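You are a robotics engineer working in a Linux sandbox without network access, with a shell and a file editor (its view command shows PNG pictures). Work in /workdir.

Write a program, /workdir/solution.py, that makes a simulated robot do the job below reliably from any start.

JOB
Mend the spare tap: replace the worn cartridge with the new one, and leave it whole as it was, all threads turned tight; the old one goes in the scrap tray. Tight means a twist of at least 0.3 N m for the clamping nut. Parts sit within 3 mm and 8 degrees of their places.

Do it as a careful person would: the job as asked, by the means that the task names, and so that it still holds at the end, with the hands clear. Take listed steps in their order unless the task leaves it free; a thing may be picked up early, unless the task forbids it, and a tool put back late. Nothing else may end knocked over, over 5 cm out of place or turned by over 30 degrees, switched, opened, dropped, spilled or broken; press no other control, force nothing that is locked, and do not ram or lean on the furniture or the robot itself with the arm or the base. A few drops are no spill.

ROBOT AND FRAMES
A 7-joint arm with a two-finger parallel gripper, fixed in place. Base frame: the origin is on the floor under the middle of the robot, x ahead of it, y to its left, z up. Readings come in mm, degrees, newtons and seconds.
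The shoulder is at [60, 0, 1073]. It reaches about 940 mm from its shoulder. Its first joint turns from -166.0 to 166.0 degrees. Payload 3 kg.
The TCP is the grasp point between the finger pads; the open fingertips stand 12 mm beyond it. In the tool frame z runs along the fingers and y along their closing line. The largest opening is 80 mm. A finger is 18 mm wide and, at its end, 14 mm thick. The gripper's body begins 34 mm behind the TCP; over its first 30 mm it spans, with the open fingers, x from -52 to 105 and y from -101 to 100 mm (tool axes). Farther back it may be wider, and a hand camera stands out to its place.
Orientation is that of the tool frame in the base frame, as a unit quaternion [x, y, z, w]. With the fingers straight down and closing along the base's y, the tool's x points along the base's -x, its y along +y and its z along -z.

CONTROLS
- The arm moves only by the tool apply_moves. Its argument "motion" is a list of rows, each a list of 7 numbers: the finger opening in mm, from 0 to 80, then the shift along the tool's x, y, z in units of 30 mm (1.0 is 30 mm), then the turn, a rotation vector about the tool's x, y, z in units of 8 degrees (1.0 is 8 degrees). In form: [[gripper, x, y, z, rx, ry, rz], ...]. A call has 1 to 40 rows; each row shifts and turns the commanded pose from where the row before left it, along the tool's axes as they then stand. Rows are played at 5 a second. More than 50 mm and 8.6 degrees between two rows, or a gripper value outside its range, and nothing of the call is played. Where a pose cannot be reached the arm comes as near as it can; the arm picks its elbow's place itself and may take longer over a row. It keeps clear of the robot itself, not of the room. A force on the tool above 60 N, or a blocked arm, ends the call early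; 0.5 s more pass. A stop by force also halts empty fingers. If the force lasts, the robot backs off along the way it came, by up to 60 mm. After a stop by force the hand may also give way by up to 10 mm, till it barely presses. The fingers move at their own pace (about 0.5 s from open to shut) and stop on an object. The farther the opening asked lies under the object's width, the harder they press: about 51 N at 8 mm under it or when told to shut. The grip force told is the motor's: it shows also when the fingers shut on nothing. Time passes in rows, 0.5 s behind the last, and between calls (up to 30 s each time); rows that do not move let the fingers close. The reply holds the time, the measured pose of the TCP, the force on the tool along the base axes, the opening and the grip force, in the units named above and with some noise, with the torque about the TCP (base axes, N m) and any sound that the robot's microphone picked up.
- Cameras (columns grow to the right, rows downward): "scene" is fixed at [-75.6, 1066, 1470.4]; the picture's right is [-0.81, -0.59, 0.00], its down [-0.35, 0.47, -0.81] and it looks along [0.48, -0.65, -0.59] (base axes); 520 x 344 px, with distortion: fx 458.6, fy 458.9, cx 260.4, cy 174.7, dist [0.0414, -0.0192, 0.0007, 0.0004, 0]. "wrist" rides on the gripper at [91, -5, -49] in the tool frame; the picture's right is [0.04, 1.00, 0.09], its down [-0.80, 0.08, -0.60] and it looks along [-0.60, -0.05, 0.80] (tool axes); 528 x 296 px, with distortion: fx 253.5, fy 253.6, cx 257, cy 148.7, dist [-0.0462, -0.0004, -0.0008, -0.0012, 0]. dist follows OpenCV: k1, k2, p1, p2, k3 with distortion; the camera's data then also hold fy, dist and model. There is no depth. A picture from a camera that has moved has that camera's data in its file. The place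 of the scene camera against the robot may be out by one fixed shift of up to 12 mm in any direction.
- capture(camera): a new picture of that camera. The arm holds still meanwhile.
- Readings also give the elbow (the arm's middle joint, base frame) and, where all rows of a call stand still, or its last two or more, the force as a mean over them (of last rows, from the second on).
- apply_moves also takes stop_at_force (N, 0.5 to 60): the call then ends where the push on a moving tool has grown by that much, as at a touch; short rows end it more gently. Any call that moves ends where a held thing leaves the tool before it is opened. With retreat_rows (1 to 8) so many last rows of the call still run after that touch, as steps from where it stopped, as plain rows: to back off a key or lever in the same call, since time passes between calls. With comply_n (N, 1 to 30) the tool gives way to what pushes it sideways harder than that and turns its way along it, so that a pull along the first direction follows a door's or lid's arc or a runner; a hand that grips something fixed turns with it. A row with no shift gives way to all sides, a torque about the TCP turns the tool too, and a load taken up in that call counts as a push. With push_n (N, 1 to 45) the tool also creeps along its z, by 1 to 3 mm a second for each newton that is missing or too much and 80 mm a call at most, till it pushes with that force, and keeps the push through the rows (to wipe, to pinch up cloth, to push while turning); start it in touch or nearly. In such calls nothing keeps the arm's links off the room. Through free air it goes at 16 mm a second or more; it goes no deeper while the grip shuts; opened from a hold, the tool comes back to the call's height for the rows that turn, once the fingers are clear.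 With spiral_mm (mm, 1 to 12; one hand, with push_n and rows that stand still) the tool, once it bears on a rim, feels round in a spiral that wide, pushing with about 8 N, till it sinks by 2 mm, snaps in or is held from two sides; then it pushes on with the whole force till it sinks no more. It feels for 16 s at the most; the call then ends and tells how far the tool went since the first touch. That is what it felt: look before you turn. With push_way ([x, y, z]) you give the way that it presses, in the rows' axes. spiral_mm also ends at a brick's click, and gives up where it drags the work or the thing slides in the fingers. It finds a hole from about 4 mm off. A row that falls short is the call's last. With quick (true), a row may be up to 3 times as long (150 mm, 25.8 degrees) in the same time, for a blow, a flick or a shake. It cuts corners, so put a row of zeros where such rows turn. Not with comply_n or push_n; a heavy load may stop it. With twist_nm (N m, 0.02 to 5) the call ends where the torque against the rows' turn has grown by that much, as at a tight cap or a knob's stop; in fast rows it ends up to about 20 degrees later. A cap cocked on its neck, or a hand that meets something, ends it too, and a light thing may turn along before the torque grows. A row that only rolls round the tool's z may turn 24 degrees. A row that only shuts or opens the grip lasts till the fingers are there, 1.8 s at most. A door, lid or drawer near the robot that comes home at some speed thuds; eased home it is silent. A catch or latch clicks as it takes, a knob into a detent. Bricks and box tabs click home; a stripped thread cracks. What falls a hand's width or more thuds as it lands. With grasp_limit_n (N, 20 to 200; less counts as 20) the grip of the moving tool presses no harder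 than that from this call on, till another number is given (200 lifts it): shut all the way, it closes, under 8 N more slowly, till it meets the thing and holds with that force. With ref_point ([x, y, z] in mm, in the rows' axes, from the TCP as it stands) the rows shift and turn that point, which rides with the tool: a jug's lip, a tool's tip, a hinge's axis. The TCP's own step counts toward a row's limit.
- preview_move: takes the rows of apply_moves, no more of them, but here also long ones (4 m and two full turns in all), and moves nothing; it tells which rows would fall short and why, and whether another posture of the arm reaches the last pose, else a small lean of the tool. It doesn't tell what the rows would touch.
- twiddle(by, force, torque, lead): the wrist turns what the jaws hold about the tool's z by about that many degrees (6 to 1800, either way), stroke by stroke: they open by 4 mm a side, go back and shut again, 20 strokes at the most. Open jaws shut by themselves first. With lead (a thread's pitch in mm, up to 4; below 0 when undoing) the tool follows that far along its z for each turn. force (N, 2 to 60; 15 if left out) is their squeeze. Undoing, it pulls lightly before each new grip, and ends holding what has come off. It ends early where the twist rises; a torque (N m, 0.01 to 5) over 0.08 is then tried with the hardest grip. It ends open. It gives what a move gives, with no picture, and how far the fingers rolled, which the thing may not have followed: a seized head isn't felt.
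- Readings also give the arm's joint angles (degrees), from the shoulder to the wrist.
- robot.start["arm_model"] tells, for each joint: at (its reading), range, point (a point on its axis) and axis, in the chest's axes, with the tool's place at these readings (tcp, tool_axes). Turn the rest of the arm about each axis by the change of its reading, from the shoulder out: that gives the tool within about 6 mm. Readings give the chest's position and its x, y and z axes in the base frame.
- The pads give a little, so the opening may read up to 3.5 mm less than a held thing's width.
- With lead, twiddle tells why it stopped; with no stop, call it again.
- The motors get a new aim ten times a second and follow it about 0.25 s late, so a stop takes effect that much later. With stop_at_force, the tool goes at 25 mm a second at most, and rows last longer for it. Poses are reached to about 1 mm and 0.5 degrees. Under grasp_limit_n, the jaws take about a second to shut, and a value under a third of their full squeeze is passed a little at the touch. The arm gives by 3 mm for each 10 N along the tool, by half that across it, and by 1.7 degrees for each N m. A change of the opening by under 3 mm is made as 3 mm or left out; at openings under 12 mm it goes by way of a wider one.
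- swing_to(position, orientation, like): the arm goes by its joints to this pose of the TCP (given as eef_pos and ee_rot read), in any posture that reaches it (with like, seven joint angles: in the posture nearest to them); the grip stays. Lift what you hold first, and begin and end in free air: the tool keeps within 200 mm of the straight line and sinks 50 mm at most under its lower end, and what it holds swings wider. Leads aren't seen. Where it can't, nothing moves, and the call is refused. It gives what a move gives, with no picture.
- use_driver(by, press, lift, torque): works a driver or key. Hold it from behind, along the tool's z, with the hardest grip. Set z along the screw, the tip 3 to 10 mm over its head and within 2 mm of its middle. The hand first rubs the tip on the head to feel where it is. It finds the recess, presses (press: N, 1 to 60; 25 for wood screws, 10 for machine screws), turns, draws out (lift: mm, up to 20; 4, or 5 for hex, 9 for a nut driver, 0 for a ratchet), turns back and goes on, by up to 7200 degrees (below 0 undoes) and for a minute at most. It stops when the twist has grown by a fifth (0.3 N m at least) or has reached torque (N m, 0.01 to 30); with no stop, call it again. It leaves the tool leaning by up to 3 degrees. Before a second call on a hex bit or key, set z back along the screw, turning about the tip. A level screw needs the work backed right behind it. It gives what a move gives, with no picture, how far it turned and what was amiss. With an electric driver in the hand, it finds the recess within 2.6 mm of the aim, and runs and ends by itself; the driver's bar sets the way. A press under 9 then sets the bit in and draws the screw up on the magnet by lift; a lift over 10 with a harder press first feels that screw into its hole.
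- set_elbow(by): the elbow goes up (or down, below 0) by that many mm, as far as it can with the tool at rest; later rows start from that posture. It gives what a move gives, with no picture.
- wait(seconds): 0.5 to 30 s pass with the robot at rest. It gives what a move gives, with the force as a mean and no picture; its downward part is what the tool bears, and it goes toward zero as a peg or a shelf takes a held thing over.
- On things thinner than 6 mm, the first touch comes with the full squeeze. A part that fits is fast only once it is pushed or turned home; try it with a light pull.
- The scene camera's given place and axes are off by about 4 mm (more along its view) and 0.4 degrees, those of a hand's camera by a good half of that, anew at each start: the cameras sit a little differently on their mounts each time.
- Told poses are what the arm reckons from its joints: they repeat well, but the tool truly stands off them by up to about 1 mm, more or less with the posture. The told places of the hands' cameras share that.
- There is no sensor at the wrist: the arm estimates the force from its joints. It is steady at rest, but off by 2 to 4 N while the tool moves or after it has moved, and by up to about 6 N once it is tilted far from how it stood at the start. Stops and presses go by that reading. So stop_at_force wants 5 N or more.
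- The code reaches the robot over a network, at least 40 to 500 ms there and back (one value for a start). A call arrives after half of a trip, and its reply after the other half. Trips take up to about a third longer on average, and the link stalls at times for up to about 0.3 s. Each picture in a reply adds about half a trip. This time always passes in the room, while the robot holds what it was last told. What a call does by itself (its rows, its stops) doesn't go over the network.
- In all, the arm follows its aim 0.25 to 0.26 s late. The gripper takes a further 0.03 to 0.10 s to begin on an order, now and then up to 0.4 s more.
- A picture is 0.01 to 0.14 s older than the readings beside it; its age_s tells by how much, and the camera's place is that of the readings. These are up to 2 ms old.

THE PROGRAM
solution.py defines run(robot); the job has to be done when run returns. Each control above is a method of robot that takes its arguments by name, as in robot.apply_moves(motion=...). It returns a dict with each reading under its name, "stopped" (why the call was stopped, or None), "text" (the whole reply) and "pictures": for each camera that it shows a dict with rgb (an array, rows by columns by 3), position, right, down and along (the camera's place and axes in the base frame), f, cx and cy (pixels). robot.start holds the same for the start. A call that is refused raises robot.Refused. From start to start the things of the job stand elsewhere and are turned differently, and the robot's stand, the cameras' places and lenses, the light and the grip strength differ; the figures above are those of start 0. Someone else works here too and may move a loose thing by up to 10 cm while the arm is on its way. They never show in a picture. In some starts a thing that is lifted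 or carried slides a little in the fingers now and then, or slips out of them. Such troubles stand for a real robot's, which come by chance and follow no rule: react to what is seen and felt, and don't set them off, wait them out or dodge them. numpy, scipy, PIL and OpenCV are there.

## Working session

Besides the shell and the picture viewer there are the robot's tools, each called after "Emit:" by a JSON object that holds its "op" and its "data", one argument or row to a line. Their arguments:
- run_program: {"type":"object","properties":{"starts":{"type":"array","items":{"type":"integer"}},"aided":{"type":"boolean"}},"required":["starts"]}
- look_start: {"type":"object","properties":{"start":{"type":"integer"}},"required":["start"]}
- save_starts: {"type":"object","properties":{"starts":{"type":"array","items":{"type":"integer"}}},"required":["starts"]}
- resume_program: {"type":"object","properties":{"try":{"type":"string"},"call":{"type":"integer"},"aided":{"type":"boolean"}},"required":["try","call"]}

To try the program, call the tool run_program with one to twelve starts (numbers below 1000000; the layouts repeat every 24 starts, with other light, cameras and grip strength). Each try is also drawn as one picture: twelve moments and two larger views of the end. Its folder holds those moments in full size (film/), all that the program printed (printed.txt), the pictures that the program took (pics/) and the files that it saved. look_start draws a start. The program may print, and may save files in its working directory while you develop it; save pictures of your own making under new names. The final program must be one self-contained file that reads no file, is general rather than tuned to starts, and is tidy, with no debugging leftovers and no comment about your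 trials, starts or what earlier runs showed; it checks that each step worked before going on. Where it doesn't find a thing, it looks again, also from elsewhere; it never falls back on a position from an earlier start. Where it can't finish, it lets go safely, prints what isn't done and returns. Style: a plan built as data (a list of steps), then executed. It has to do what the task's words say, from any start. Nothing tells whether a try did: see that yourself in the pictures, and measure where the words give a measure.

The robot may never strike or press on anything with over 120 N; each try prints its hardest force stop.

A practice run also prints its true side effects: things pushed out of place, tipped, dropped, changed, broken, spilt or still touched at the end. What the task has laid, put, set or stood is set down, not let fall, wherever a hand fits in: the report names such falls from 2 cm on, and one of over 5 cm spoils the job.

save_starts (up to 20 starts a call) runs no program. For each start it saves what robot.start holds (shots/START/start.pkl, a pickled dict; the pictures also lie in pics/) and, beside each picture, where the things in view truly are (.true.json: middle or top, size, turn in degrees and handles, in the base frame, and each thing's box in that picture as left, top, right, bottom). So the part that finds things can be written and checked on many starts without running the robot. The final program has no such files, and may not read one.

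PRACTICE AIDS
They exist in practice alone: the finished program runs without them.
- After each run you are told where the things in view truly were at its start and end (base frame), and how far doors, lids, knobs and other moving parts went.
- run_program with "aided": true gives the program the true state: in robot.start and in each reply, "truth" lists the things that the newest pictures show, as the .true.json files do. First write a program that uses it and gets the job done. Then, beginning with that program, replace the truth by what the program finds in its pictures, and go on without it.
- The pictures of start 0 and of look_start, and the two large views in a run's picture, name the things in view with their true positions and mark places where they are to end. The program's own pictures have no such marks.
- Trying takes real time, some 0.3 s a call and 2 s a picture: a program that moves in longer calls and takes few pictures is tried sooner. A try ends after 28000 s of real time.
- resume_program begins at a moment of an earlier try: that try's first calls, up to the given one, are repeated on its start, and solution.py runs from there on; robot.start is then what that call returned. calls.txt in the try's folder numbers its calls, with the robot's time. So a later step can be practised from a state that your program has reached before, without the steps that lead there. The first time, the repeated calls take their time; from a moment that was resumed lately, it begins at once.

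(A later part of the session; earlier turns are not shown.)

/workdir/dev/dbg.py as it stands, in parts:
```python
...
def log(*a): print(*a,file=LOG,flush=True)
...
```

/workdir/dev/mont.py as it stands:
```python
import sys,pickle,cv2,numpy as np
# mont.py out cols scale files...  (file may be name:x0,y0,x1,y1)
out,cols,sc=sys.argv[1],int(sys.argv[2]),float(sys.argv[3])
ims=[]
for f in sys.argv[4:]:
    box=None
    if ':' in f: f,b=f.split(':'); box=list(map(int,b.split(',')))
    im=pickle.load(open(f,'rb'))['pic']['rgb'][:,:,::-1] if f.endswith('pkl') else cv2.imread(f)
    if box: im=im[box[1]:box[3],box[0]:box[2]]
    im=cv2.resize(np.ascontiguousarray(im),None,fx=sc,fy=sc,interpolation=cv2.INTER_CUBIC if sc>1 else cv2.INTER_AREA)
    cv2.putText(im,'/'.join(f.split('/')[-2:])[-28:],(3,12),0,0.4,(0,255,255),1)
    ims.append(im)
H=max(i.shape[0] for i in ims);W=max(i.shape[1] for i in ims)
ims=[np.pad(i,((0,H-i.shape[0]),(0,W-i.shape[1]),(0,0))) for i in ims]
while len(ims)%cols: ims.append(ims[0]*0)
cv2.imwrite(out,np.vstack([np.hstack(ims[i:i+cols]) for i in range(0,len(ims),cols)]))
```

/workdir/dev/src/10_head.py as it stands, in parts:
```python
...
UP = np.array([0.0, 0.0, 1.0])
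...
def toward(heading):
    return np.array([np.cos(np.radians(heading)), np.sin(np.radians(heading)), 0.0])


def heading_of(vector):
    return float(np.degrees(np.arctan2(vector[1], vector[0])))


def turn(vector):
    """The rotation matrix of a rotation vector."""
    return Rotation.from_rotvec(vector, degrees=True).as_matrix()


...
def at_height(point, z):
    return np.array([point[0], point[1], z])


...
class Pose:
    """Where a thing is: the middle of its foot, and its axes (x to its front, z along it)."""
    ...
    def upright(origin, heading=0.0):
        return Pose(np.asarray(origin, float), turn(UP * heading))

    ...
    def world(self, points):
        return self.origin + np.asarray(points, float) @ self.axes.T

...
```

```bash
cd /workdir; tail -2 runs/012_start7/log.txt | cut -c1-200;  tail -2 runs/012_start1/log.txt | cut -c1-200; ls runs/012_start7/film; R=runs/012_start7; python3 dev/mont.py /tmp/a.png 3 1 $R/*overview.pkl $R/*_tap.pkl $R/*_new.pkl $R/*held_new_over.pkl $R/*held_clamping_over.pkl $R/*held_dome_grasp.pkl runs/012_start8/*held_clamping_off.pkl $R/film/$(ls $R/film | tail -1)
```

```text
HELD dome cover grasp [0.1 0.5 1.4] yaw 1 tilt 0
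  #171 apply motion=16 t 561.7 [345.3, 715.9, 932.0] h-172.4 F [0.6, -0.4, -2.0] Tz 0.05 w 0.0 38.4 heard: thud stopped in row 7: the held thing left the tool; the commanded pose is now the measured o
HELD mixer handle off [ 0.   0.1 -2. ] yaw 0 tilt 1
  #23 apply motion=15 t 40.9 [290.1, 760.3, 784.5] h-166.8 F [0.3, -0.6, -0.5] Tz 0.03 w 0.0 40.5 stopped in row 15: the held thing left the tool; the commanded pose is now the measured on
00_0s.png
01_23s.png
02_34s.png
03_52s.png
04_69s.png
05_88s.png
06_102s.png
07_231s.png
08_270s.png
09_322s.png
10_408s.png
11_562s.png
```

View /tmp/a.png

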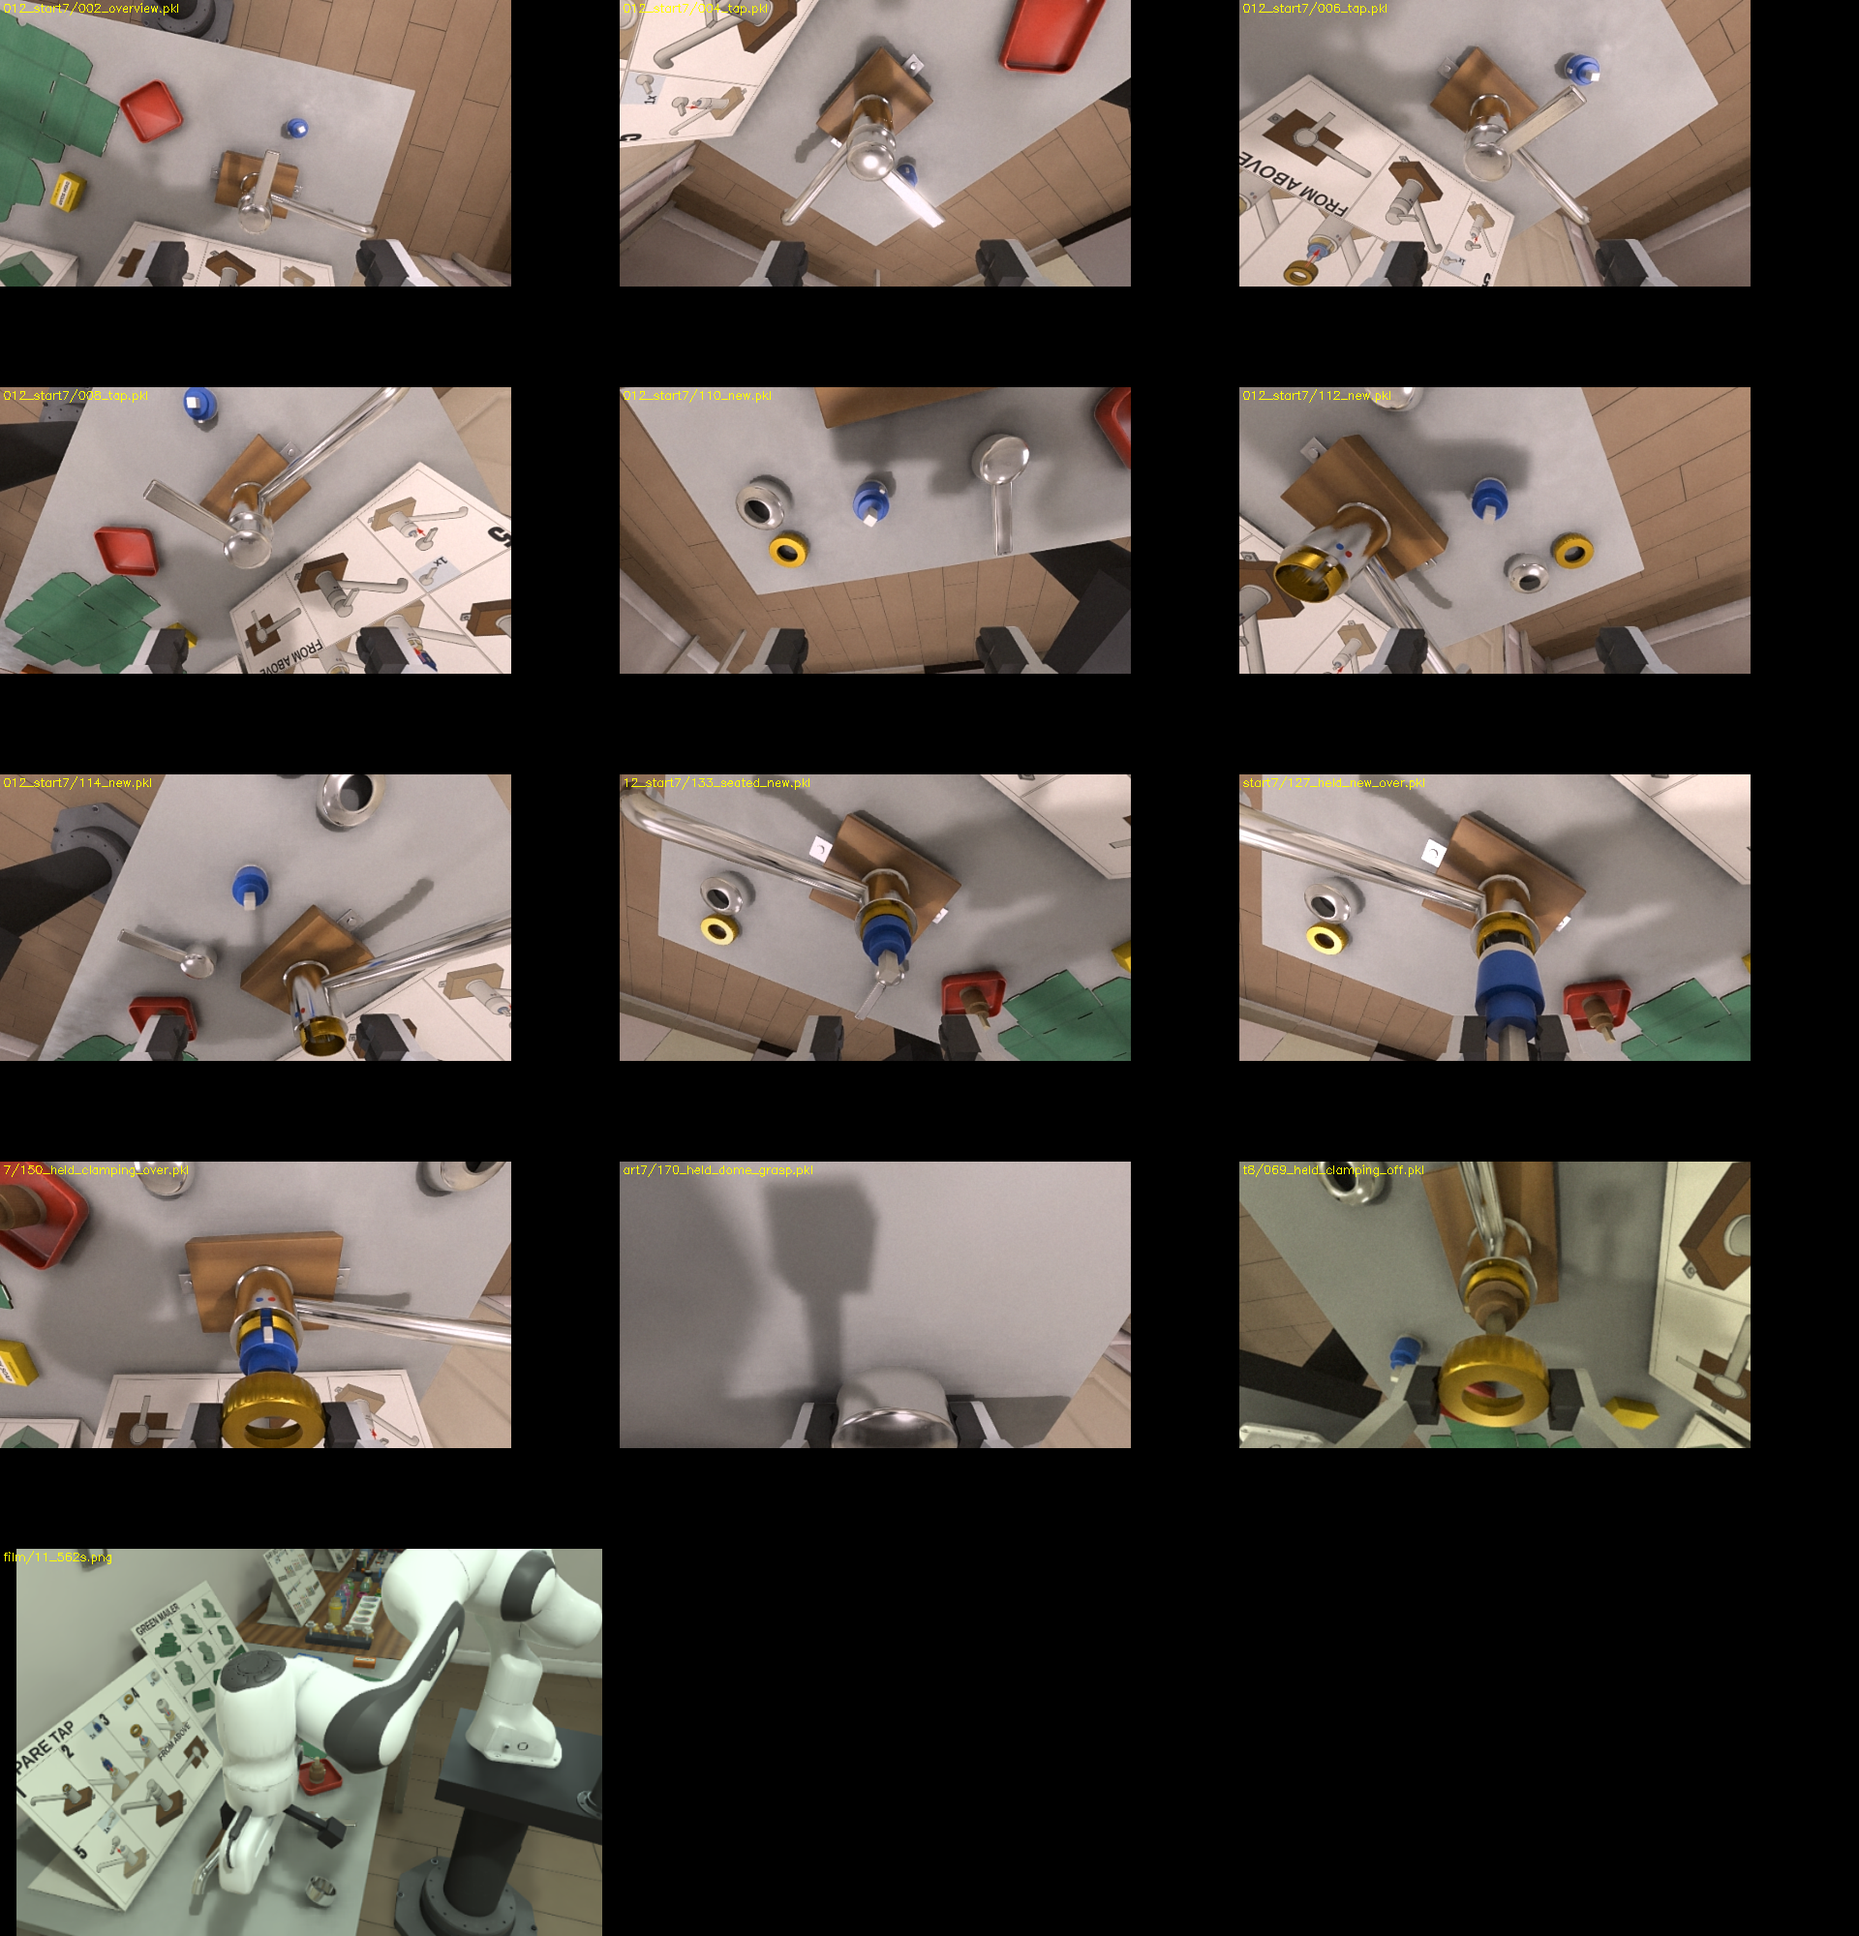

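```bash
cd /workdir/dev; cat > src/30_shapes.py <<'EOF'

# ---------------------------------------------------------------- shapes

@dataclass(frozen=True)
class Box:
    middle: tuple
    half: tuple
    slope: float = 0.0

    @property
    def pose(self):
        return Pose(np.array(self.middle, float), turn([0.0, -self.slope, 0.0]))

    def distance(self, points):
        """How far the points are outside; below zero inside."""
        beyond = np.abs(self.pose.local(points)) - self.half
        return np.linalg.norm(np.maximum(beyond, 0.0), axis=-1) + np.minimum(beyond.max(axis=-1), 0.0)

    def edges(self):
        for along in range(3):
            for signs in ((-1, -1), (-1, 1), (1, -1), (1, 1)):
                yield [self.pose.world(np.insert(signs, along, end) * np.array(self.half)) for end in (-1, 1)]


def along_line(start, end, gap=3.0):
    """Points along a line, each with the line's direction."""
    length = np.linalg.norm(end - start)
    count = max(1, round(length / gap))
    points = start + np.outer((np.arange(count) + 0.5) / count, end - start)
    return np.hstack([points, np.tile((end - start) / length, (count, 1))])


def along_ring(radius, z, gap=3.0):
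    """Points round a ring, each with the ring's direction."""
    angle = np.linspace(0.0, 2.0 * np.pi, max(6, round(2.0 * np.pi * radius / gap)), endpoint=False)
    cos, sin = np.cos(angle), np.sin(angle)
    return np.column_stack([radius * cos, radius * sin, z + 0.0 * cos, -sin, cos, 0.0 * cos])


class Shape:
    """A turned body with boxes on it. Profiles are (radius, height), from the foot up; rims show as lines."""

    GRAIN = 4

    def __init__(self, outside=(), inside=(), rims=(), boxes=()):
        self.outside, self.boxes = np.array(outside, float).reshape(-1, 2), boxes
        self.section = np.zeros((64 * self.GRAIN, 32 * self.GRAIN), np.uint8)
        if outside:
            core = inside[::-1] or [(0.0, outside[-1][1]), (0.0, outside[0][1])]
            cv2.fillPoly(self.section, [np.int32((np.vstack([outside, core]) + [0, 1]) * self.GRAIN)], 1)
        self.lines = np.vstack([along_ring(*rim) for rim in rims]
                               + [along_line(*edge) for box in boxes for edge in box.edges()])
        self.skin = np.vstack([self.lines] + [along_ring(*ring) for ring in outside])[:, :3]

    def contains(self, points):
        rows = np.clip((points[..., 2] + 1.0) * self.GRAIN, 0, self.section.shape[0] - 1)
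        columns = np.minimum(np.hypot(points[..., 0], points[..., 1]) * self.GRAIN, self.section.shape[1] - 1)
        inside = self.section[rows.astype(int), columns.astype(int)] > 0
        for box in self.boxes:
            inside |= (np.abs(box.pose.local(points)) < box.half).all(axis=-1)
        return inside

    def hides(self, points, eye):
        rays = (eye - points) / np.linalg.norm(eye - points, axis=1, keepdims=True)
        return self.contains(points[:, None] + rays[:, None] * np.arange(1.5, 45.0, 1.2)[:, None]).any(axis=1)

    def drawing(self, eye):
        """Points and directions of the lines that an eye sees: rims, edges and the flanks' outlines."""
        lines = [self.lines]
        for low, high in zip(self.outside, self.outside[1:]):
            outward = np.array([high[1] - low[1], low[0] - high[0]])
            reach = outward[0] * np.hypot(eye[0], eye[1])
            needed = outward @ low - outward[1] * eye[2]
            if abs(needed) < abs(reach):
                for side in (-1.0, 1.0):
                    way = toward(heading_of(eye) + side * np.degrees(np.arccos(needed / reach)))
                    lines.append(along_line(way * low[0] + UP * low[1], way * high[0] + UP * high[1]))
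        lines = np.vstack(lines)
        return lines[~self.hides(lines[:, :3], eye)]

EOF
cat > src/40_vision.py <<'EOF'

# ---------------------------------------------------------------- pictures

def sample(image, pixels):
    return map_coordinates(image, [pixels[..., 1], pixels[..., 0]], order=1, mode="constant")


class View:
    """One picture with its camera, and the hand's pose and opening when it was taken."""

    def __init__(self, picture, hand=None, opening=80.0):
        self.rgb = picture["rgb"].astype(np.float32)
        axes = np.column_stack([picture["right"], picture["down"], picture["along"]])
        self.told = self.camera = Pose(np.array(picture["position"], float), axes)
        self.hand, self.opening = hand, opening
        self.focal = np.array([picture["f"], picture.get("fy", picture["f"])])
        self.centre = np.array([picture["cx"], picture["cy"]])
        self.distortion = np.array(picture.get("dist", np.zeros(5)), float)
        red, green, blue = cv2.split(cv2.GaussianBlur(self.rgb, (0, 0), 0.8))
        grey = (red + green + blue) / 3.0
        layers = np.dstack([grey, 1.5 * (red - green), 1.5 * (blue - green)]) / (np.median(grey) + 20.0)
        dy, dx = np.gradient(layers, axis=(0, 1))
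        self.tensor = [(dx * dx).sum(axis=2), (dx * dy).sum(axis=2), (dy * dy).sum(axis=2)]
        strength = self.tensor[0] + self.tensor[2]
        self.faint = max(6.0 * float(np.percentile(strength, 25)), 0.012 ** 2)
        self.grain = np.dstack([self.tensor[0] - self.tensor[2], 2.0 * self.tensor[1]]) / (strength + self.faint)[..., None]
        self.grey = grey
        self.tint = np.log(np.dstack([red, blue]) + 8.0) - np.log(green + 8.0)[..., None]

    def remount(self, error):
        """Corrects the camera's place by a shift and a turn, both in the camera's own axes."""
        self.camera = self.told @ Pose(error[:3], turn(error[3:]))

    def project(self, points):
        local = self.camera.local(points)
        x, y = (local[..., axis] / np.maximum(local[..., 2], 1.0) for axis in (0, 1))
        k1, k2, p1, p2, k3 = self.distortion
        r2 = np.minimum(x * x + y * y, 3.0)
        gain = 1.0 + r2 * (k1 + r2 * (k2 + r2 * k3))
        return self.centre + self.focal * np.stack([x * gain + 2.0 * p1 * x * y + p2 * (r2 + 2.0 * x * x),
                                                    y * gain + 2.0 * p2 * x * y + p1 * (r2 + 2.0 * y * y)], axis=-1)

    def shows(self, points):
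        """Whether the points are in the picture and not behind a finger."""
        pixels = self.project(points)
        seen = ((pixels > 3.0) & (pixels < np.array(self.grey.shape[::-1]) - 4.0)).all(axis=-1)
        if self.hand is not None:
            eye, local = self.hand.local(self.camera.origin), self.hand.local(points)
            for face in (-10.0, 10.0):
                share = (eye[0] - face) / np.maximum(eye[0] - local[..., 0], 1e-3)
                crossing = eye + (local - eye) * share[..., None]
                outward = np.abs(crossing[..., 1]) - self.opening / 2.0
                seen &= ~((share < 1.05) & (crossing[..., 2] < 14.0) & (outward > -2.0) & (outward < 28.0))
        return seen

    def lines_of(self, shape, pose, size):
        """The shape's seen lines: their points in the shape's frame, and their normals in the picture."""
        lines = shape.drawing(pose.local(self.camera.origin) / size)
        points = pose.world(lines[:, :3] * size)
        run = self.project(points + 0.5 * lines[:, 3:] @ pose.axes.T) - self.project(points)
        normals = run[:, ::-1] * [1.0, -1.0] / (np.linalg.norm(run, axis=1, keepdims=True) + 1e-9)
        seen = self.shows(points)
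        return lines[seen, :3], normals[seen]

    def agreement(self, points, normals, blur=0.0):
        """Per point, from -1 to 1: how well the picture has an edge there that runs the right way."""
        grain = cv2.GaussianBlur(self.grain, (0, 0), blur) if blur else self.grain
        pixels = np.rint(self.project(points)).astype(int)
        found = grain[np.clip(pixels[..., 1], 0, grain.shape[0] - 1), np.clip(pixels[..., 0], 0, grain.shape[1] - 1)]
        return found[..., 0] * (normals[:, 0] ** 2 - normals[:, 1] ** 2) + found[..., 1] * 2.0 * normals.prod(axis=1)

    def nearest_edges(self, points, normals, reach):
        """For each point the best edge within reach (pixels) along its normal, and a weight for it."""
        steps = np.arange(-reach - 0.5, reach + 0.6, 0.25)
        pixels = self.project(points)[:, None] + normals[:, None] * steps[:, None]
        xx, xy, yy = (sample(layer, pixels) for layer in self.tensor)
        nx, ny = normals[:, :1], normals[:, 1:]
        across = cv2.GaussianBlur(xx * nx * nx + 2.0 * xy * nx * ny + yy * ny * ny, (7, 1), 1.5)
        clear = np.clip(across / (xx + yy + self.faint), 0.0, 1.0) ** 2
        peaks = np.zeros_like(across, bool)
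        peaks[:, 1:-1] = (across[:, 1:-1] >= across[:, :-2]) & (across[:, 1:-1] > across[:, 2:])
        merit = peaks * clear * np.abs(across) ** 0.25 * np.exp(-0.5 * (steps / reach) ** 2)
        best = (np.arange(len(points)), merit.argmax(axis=1))
        return pixels[best], (peaks * clear)[best]


def fit_lines(arrange, spread, reaches=(3.0, 2.0, 1.5, 1.5)):
    """Finds the numbers, near zero by their spread, for which arrange's (view, shape, pose, size) lie on edges."""
    spread = np.array(spread, float)
    numbers = np.zeros(len(spread))
    for reach in reaches:
        targets = []
        for view, shape, pose, size in arrange(numbers):
            points, normals = view.lines_of(shape, pose, size)
            edges = view.nearest_edges(pose.world(points * size), normals, reach) if len(points) else (normals, 0.0)
            targets.append((points, normals, *edges))

        def misses(trial):
            rows = [trial / spread]
            for (view, _, pose, size), (points, normals, pixels, weights) in zip(arrange(trial), targets):
                miss = ((view.project(pose.world(points * size)) - pixels) * normals).sum(axis=1)
                rows.append(weights * miss / (1.0 + (3.0 * miss / reach) ** 2) ** 0.35)
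            return np.concatenate(rows)

        numbers = least_squares(misses, numbers, x_scale=spread, method="lm", xtol=1e-4, ftol=1e-4).x
    return numbers


def match(views, shape, pose, size):
    """How well the shape's lines lie on edges in the views, from -1 to 1."""
    marks = []
    for view in views:
        points, normals = view.lines_of(shape, pose, size)
        marks.extend(view.agreement(pose.world(points * size), normals))
    return float(np.sum(marks) / (len(marks) + 20.0))

EOF
cat > dv.py <<'EOF'
import glob,pickle,json,sys,time
for _f in sorted(glob.glob('/workdir/dev/src/*.py')): exec(compile(open(_f).read(),_f,'exec'))
def load(f):
    d=pickle.load(open(f,'rb')); v=View(d['pic'],Pose(d['p'],d['R']),d.get('w',80)); v.truth=d['truth']; v.name=f; return v
def views(run,tag): return [load(f) for f in sorted(glob.glob(f'/workdir/runs/{run}/[0-9]*[0-9]_{tag}.pkl'))]
def truth(s):
    T={}
    for c in('scene','wrist'):
        for t in json.load(open(f'/workdir/shots/{s}/pics/000_{c}.true.json'))['things']: T.setdefault(t['name'],{}).update(t)
    return T
def tap_truth(s):
    T=truth(s); tz=(T['scrap tray']['top'][2]-3.8+T['new cartridge']['foot_top_z'][0])/2
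    return Pose.upright(at_height(T['dome cover']['centre'],tz),T['dome cover']['yaw']-90),(T['mixer handle']['size'][1]+T['mixer handle']['foot_top_z'][1]-tz)/(112.5+159.6)
def overlay(v,items,half=60,sc=3,at=None):
    c=np.nan_to_num(v.project(items[0][1].world([0,0,12]) if at is None else at)); M=np.array([[sc,0,sc*(half-c[0])],[0,sc,sc*(half-c[1])]])
    im=cv2.warpAffine(v.rgb,M,(2*half*sc,)*2,flags=cv2.INTER_CUBIC); im=np.clip(im*min(2,130/(1+np.median(v.grey))),0,255).astype(np.uint8)
    for sh,pose,size in items:
        p,n=v.lines_of(sh,pose,size)
        for q in v.project(pose.world(p*size)): cv2.circle(im,tuple(np.int32((M@np.r_[q,1])*8)),7,(0,255,0),-1,cv2.LINE_AA,3)
    return im
def sheet(ims,cols,f='/tmp/a.png'):
    ims=list(ims)
    while len(ims)%cols: ims.append(ims[0]*0)
    cv2.imwrite(f,np.vstack([np.hstack(ims[i:i+cols]) for i in range(0,len(ims),cols)])[:,:,::-1])
np.set_printoptions(precision=2,suppress=True,linewidth=180)
EOF
cat > g2.py <<'EOF'
from dv import *
BOARD=Shape(boxes=[Box((0,0,12),(47.5,67.5,12))])
NUT=Shape([(21.7,0),(21.7,12.3),(20.7,13.4)],[(18,0),(18,11),(12,11),(12,13.4)],[(21.7,0),(21.3,13),(12,13.4)])
ims=[];CAL={}
for s in (2,4,5,7):
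    run=f'012_start{s}'; tap,size=tap_truth(s)
    vs=views(run,'tap')+views(run,'overview'); ns=views(run,'nut_on')
    def arr(x):
        for v in vs+ns: v.remount(x[:6])
        t=Pose.upright(tap.origin+x[6:9],tap.heading+x[9]); k=size+x[10]
        b=Pose(t.origin,t.axes*(1+x[11:14])); n=t@Pose(UP*(100.5+x[14])*k,np.diag([1+x[15],1+x[15],1]))
        return [(v,BOARD,b,k) for v in vs+ns]+[(v,NUT,n,k) for v in ns]
    t0=time.time();x=fit_lines(arr,[2,2,3,.3,.3,.3,2,2,.1,1,.0003,.05,.05,.1,3,.05],(8,6,4,3,2,1.5,1.5))
    print(s,'%.3f'%size,x[:10],(1+x[11:14])*[47.5,67.5,24],x[14]+100.5,(1+x[15])*21.7,'%.1fs'%(time.time()-t0),[round(match([a[0]],*a[1:]),2) for a in arr(x)])
    CAL[s]=x; A=arr(x)
    ims+=[overlay(vs[1],[A[0][1:]],90,2),overlay(ns[2],[A[-1][1:]],45,4)]
pickle.dump(CAL,open('cal.pkl','wb')); sheet(ims,4)
EOF
python3 g2.py
```

```text
2 1.021 [-0.94 -3.61 -1.88  0.42 -0.04 -0.37  0.23 -0.26  0.01  0.21] [47.85 67.08 25.96] 97.77394411670639 23.94813936153451 0.5s [0.56, 0.64, 0.52, 0.62, 0.61, 0.65, 0.66, 0.54, 0.53, 0.51]
4 0.994 [ 0.13  0.5   0.21  0.05  0.13  0.3   0.83  0.48  0.   -0.51] [47.96 67.1  25.  ] 99.06176679965782 21.815065428971096 0.5s [0.67, 0.56, 0.52, 0.55, 0.61, 0.67, 0.64, 0.65, 0.61, 0.53]
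5 1.003 [ 0.99  0.81 -1.31 -0.23 -0.11  0.31 -0.32  0.01  0.    0.15] [47.78 66.91 25.97] 99.56875531602489 21.7011550026658 0.4s [0.65, 0.7, 0.47, 0.6, 0.67, 0.68, 0.68, 0.65, 0.64, 0.54]
7 1.036 [-0.06 -0.82  1.94 -0.1   0.13  0.03 -0.84 -0.98  0.01  0.55] [47.82 67.13 25.51] 100.41683931949247 21.651540328319857 0.4s [0.62, 0.48, 0.46, 0.57, 0.65, 0.66, 0.66, 0.67, 0.63, 0.56]
```

View /tmp/a.png

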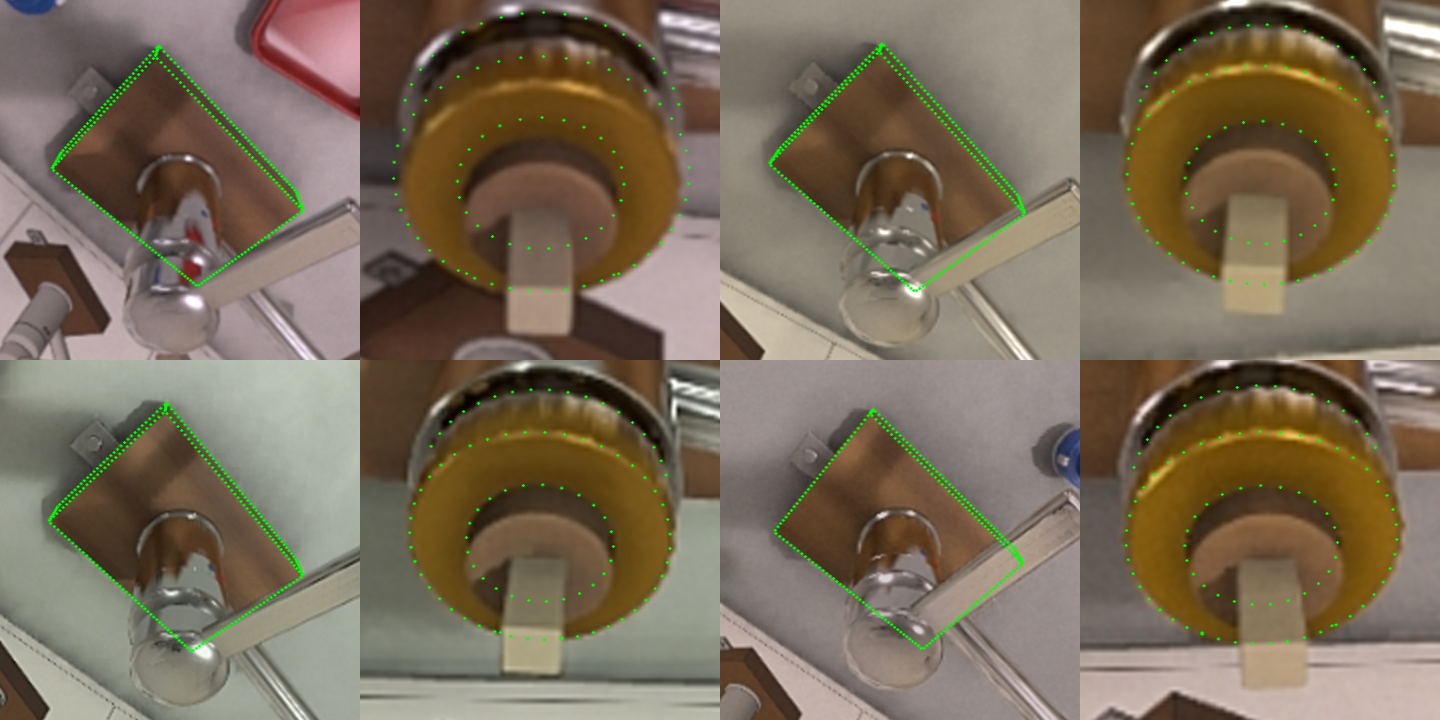

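```bash
cd /workdir/dev; cat > g3.py <<'EOF'
from dv import *
from scipy.ndimage import maximum_filter
BOARD=Shape(boxes=[Box((0,0,12.8),(47.85,67.1,12.8))])
CAL={}
def part_truth(v,n,size):
    t=v.truth[n]; off={'mixer handle':34.9*size,'new cartridge':1.1,'worn cartridge':1.1}.get(n,0); H={'mixer handle':35.5,'dome cover':24.9,'clamping nut':13.4}.get(n,59.5)*size
    return Pose.upright(at_height(np.array(t['centre'])-off*toward(t['yaw']-90),(t['centre'][2]+sum(t['foot_top_z']))/3-H/2),t['yaw']-90)
E={}
rs=np.arange(4,30,.25); zs=np.arange(-4,50,.25)
def evid(v,pose,size):
    a=np.radians(np.arange(0,360,6.)); P=np.stack(np.broadcast_arrays(rs[None,:,None]*np.cos(a),rs[None,:,None]*np.sin(a),zs[:,None,None]),-1)
    W=pose.world(P*size); px=v.project(W); run=v.project(W+np.c_[-np.sin(a),np.cos(a),0*a]@pose.axes.T*.5)-px; run/=np.linalg.norm(run,axis=-1,keepdims=True)
    nx,ny=run[...,1],-run[...,0]; xx,xy,yy=(sample(l,px) for l in v.tensor)
    ac=xx*nx*nx+2*xy*nx*ny+yy*ny*ny
    return ((2*ac-xx-yy)/(xx+yy+v.faint)**.7*v.shows(W)).mean(-1)
if __name__=='__main__':
  for s in (2,4,5,7):
    run=f'012_start{s}'; tap,size=tap_truth(s)
    vs=sum([views(run,t) for t in('tap','overview','nut_on','dome_on','collar')],[])
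    def arr(x):
        for v in vs: v.remount(x[:6])
        t=Pose.upright(tap.origin+x[6:9],tap.heading+x[9]); k=size+x[10]
        return [(v,BOARD,t,k) for v in vs]
    x=fit_lines(arr,[2,2,3,.3,.3,.3,2,2,.1,1,.0003],(8,6,4,3,2,1.5,1.5)); _,_,tap,size=arr(x)[0]; CAL[s]=(x[:6],tap.origin,tap.heading,size); print(s,x,tap.origin)
    for key,n,tags in(('dome','dome cover',('parked_dome','lying_dome','new')),('handle','mixer handle',('parked_mixer','lying_mixer','new','tap')),('nut','clamping nut',('parked_clamping','lying_clamping','new')),('cart','new cartridge',('new','held_new_grasp')),('collar',None,('collar',)),('nut_on',None,('nut_on',))):
        for v in sum([views(run,t) for t in tags],[]):
            v.remount(x[:6])
            if n and (n not in v.truth or v.truth[n]['tilt']>2): continue
            E.setdefault(key,[]).append(evid(v,part_truth(v,n,size) if n else tap@Pose.upright([0,0,90]),size))
  pickle.dump(CAL,open('cal.pkl','wb'))
  ims=[]
  for k,e in E.items():
    m=np.mean(e,0); pk=np.argwhere((m==maximum_filter(m,7))&(m>.3*m.max()))
    print(k,len(e),[(float(rs[j]),float(zs[i]),round(float(m[i,j]/m.max()),2)) for i,j in pk])
    ims.append(cv2.resize(cv2.applyColorMap(np.uint8(np.clip(m[::-1]/m.max(),0,1)*255),cv2.COLORMAP_JET)[:,:,::-1],None,fx=2,fy=2))
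  sheet(ims,6)
EOF
python3 g3.py; grep -h CENTRE ../runs/012_start{2,4,5,7}/log.txt | awk 'NR%2==0'
```

```text
2 [-1.1  -4.43 -1.72  0.3  -0.01 -0.34  0.29 -0.25  0.01  0.17  0.  ] [411.29 646.75 749.11]
4 [ 0.54  1.24  0.05  0.13  0.07  0.2   0.85  0.65  0.   -0.44 -0.  ] [498.85 493.65 734.6 ]
5 [ 1.23  0.46 -1.49 -0.27 -0.15  0.31 -0.32  0.01 -0.    0.12 -0.  ] [498.68 374.01 744.1 ]
7 [-0.09 -0.54  1.73 -0.05  0.13  0.09 -0.93 -1.1   0.    0.48  0.  ] [473.07 569.9  743.1 ]
dome 22 [(24.0, 18.25, 0.48), (12.0, 24.0, 1.0)]
handle 32 [(27.0, 11.5, 0.31), (6.5, 13.75, 0.38), (20.25, 20.0, 1.0)]
nut 22 [(20.75, 0.25, 0.5), (21.75, 11.75, 0.89), (11.75, 12.25, 1.0), (15.75, 19.0, 0.55)]
cart 16 [(16.25, 6.0, 0.75), (19.5, 19.75, 0.61), (16.5, 30.5, 1.0), (12.0, 41.0, 0.56), (5.25, 43.0, 0.75), (9.25, 49.75, 0.32)]
collar 4 [(19.0, -2.75, 0.55), (16.75, 1.0, 0.42), (21.5, 2.75, 0.54), (6.25, 3.25, 0.35), (19.0, 7.0, 0.69), (11.25, 7.75, 0.44), (9.75, 8.75, 0.5), (24.25, 9.0, 0.78), (14.5, 12.75, 0.55), (20.75, 13.5, 0.76), (27.75, 14.75, 0.33), (29.75, 19.25, 0.3), (17.5, 19.5, 1.0), (11.0, 26.5, 0.31), (4.5, 32.5, 0.37)]
nut_on 12 [(24.75, 11.0, 0.59), (26.5, 14.75, 0.59), (21.75, 22.5, 1.0), (12.75, 27.5, 0.8), (16.0, 31.5, 0.57), (4.75, 38.0, 0.32), (4.75, 49.0, 0.45)]
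CENTRE -0.57 [411.1 646.4 749.2] 48.8
CENTRE -0.02 [498.1 493.  734.2] 47.5
CENTRE -0.21 [499.4 373.8 744.2] 47.7
CENTRE -1.03 [472.8 569.8 743.2] 49.3
```

View /tmp/a.png

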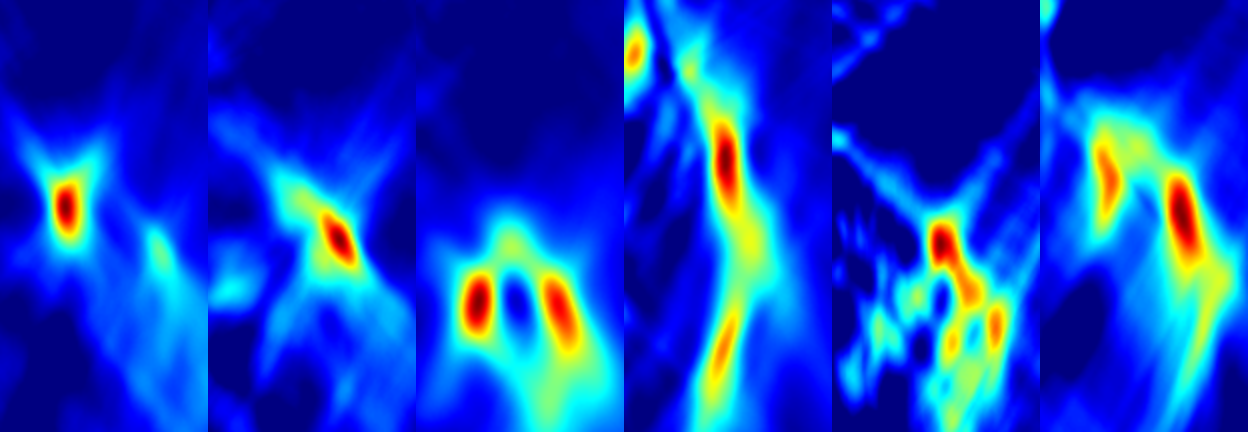

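```bash
cd /workdir/dev; cat > g4.py <<'EOF'
from dv import *
from g3 import part_truth
CAL=pickle.load(open('cal.pkl','rb'))
def handle(x): return Shape([(21.2,0),(21+x[0],10),(20.3+x[1],20+x[2]),(16,23.2+x[3]),(8,24.8+x[3])],(),[(21.2,0),(20.3+x[1],20+x[2])],[Box((54+x[4],0,23.5+x[5]),(37+x[4],8+x[6],3+x[7]),14+x[8])])
def cart(x): return Shape([(16.4+x[0],0),(16.4+x[0],31+x[1]),(10.8+x[2],31+x[1]),(10.8+x[2],42+x[3])],(),[(16.4+x[0],5+x[4]),(16.4+x[0],31+x[1]),(10.8+x[2],42+x[3])],[Box((0,0,50.7),(4.5+x[5],4.5+x[5],8.8+x[6])),Box((17.2,0,20+x[7]),(1.4+x[8],2+x[9],7+x[10]))])
def nut(x): return Shape([(21.7+x[0],0),(21.7+x[0],12+x[1]),(20.5,13.4)],[(19,0),(19,11),(11.7,11),(11.7,13.4)],[(21.5+x[2],0),(21.7+x[0],12+x[1]),(11.7+x[3],13+x[4])])
def dome(x): return Shape([(24,0),(24+x[0],18+x[1]),(20,22),(13.5,24.9)],[(22.5,0),(22.5,17.5),(12,23.4),(12,24.9)],[(24,0),(24+x[0],18+x[1]),(12+x[2],24.3+x[3])])
ims=[]
for n,mk,N,tags,half in(('mixer handle',handle,9,('lying_mixer','parked_mixer','new','tap'),66),('new cartridge',cart,11,('new',),33),('clamping nut',nut,5,('lying_clamping','parked_clamping'),33),('dome cover',dome,4,('lying_dome','parked_dome'),44)):
    items=[]
    for s in (2,4,5,7):
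        for v in sum([views(f'012_start{s}',t) for t in tags],[]):
            if n not in v.truth or v.truth[n]['tilt']>2: continue
            v.remount(CAL[s][0]); size=CAL[s][3]; p=part_truth(v,n,size)
            if not v.shows(p.world([0,0,20])) : continue
            if abs(p.origin[2]-CAL[s][1][2])<2: p=replace(p,origin=at_height(p.origin,CAL[s][1][2]))
            items.append([v,p,size])
    x=np.zeros(N)
    def sc(x):
        sh=mk(x); t=0;c=0
        for v,p,size in items:
            pts,nr=v.lines_of(sh,p,size); px=v.project(p.world(pts*size)); xx,xy,yy=(sample(l,px) for l in v.tensor)
            ac=xx*nr[:,0]**2+2*xy*nr.prod(1)+yy*nr[:,1]**2; t+=((2*ac-xx-yy)/(xx+yy+v.faint)**.75).sum();c+=len(pts)
        return t/c
    for it in range(3):
        sh=mk(x)
        for I in items:
            v,p,size=I; arr=lambda q:[(v,sh,Pose.upright(p.origin+[q[0],q[1],0],p.heading+q[2]),size)]
            I[1]=arr(fit_lines(arr,[1,1,.5],(2,1.5)))[0][2]
        for k in range(N):
            ds=np.array([-2,-1,0,1,2])*(.6,.35,.2)[it]; e=np.eye(N)[k]; x=x+e*ds[np.argmax([sc(x+e*d) for d in ds])]
    print(n,len(items),x); sh=mk(x)
    print('   ',[round(match([v],sh,p,k),2) for v,p,k in items])
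    ims+=[overlay(v,[(sh,p,k)],half,132//half,p.world([30,0,20]) if 'handle' in n else p.world([0,0,25 if 'cart' in n else 10])) for v,p,k in [items[i] for i in np.linspace(0,len(items)-1,6).astype(int)]]
sheet(ims,6)
EOF
time python3 g4.py
```

```text
mixer handle 25 [ 1.5   0.    0.2  -2.3   0.    0.55 -1.2  -0.95 -1.4 ]
    [0.63, 0.58, 0.49, 0.44, 0.64, 0.59, 0.43, 0.57, 0.46, 0.69, 0.59, 0.58, 0.67, 0.62, 0.58, 0.47, 0.65, 0.61, 0.53, 0.55, 0.62, 0.57, 0.6, 0.61, 0.55]
new cartridge 12 [-0.4   0.15  0.75 -0.85  1.5  -0.25 -0.6   1.95 -0.4   0.2  -2.3 ]
    [0.63, 0.66, 0.66, 0.63, 0.71, 0.71, 0.73, 0.64, 0.67, 0.6, 0.65, 0.71]
clamping nut 12 [ 0.25  0.   -1.4   0.   -0.25]
    [0.76, 0.76, 0.72, 0.76, 0.76, 0.74, 0.75, 0.76, 0.7, 0.76, 0.76, 0.72]
dome cover 10 [0.15 0.8  0.35 0.2 ]
    [0.56, 0.59, 0.57, 0.63, 0.61, 0.6, 0.62, 0.62, 0.58, 0.61]
real	0m8.883s
user	0m8.791s
sys	0m0.206s
```

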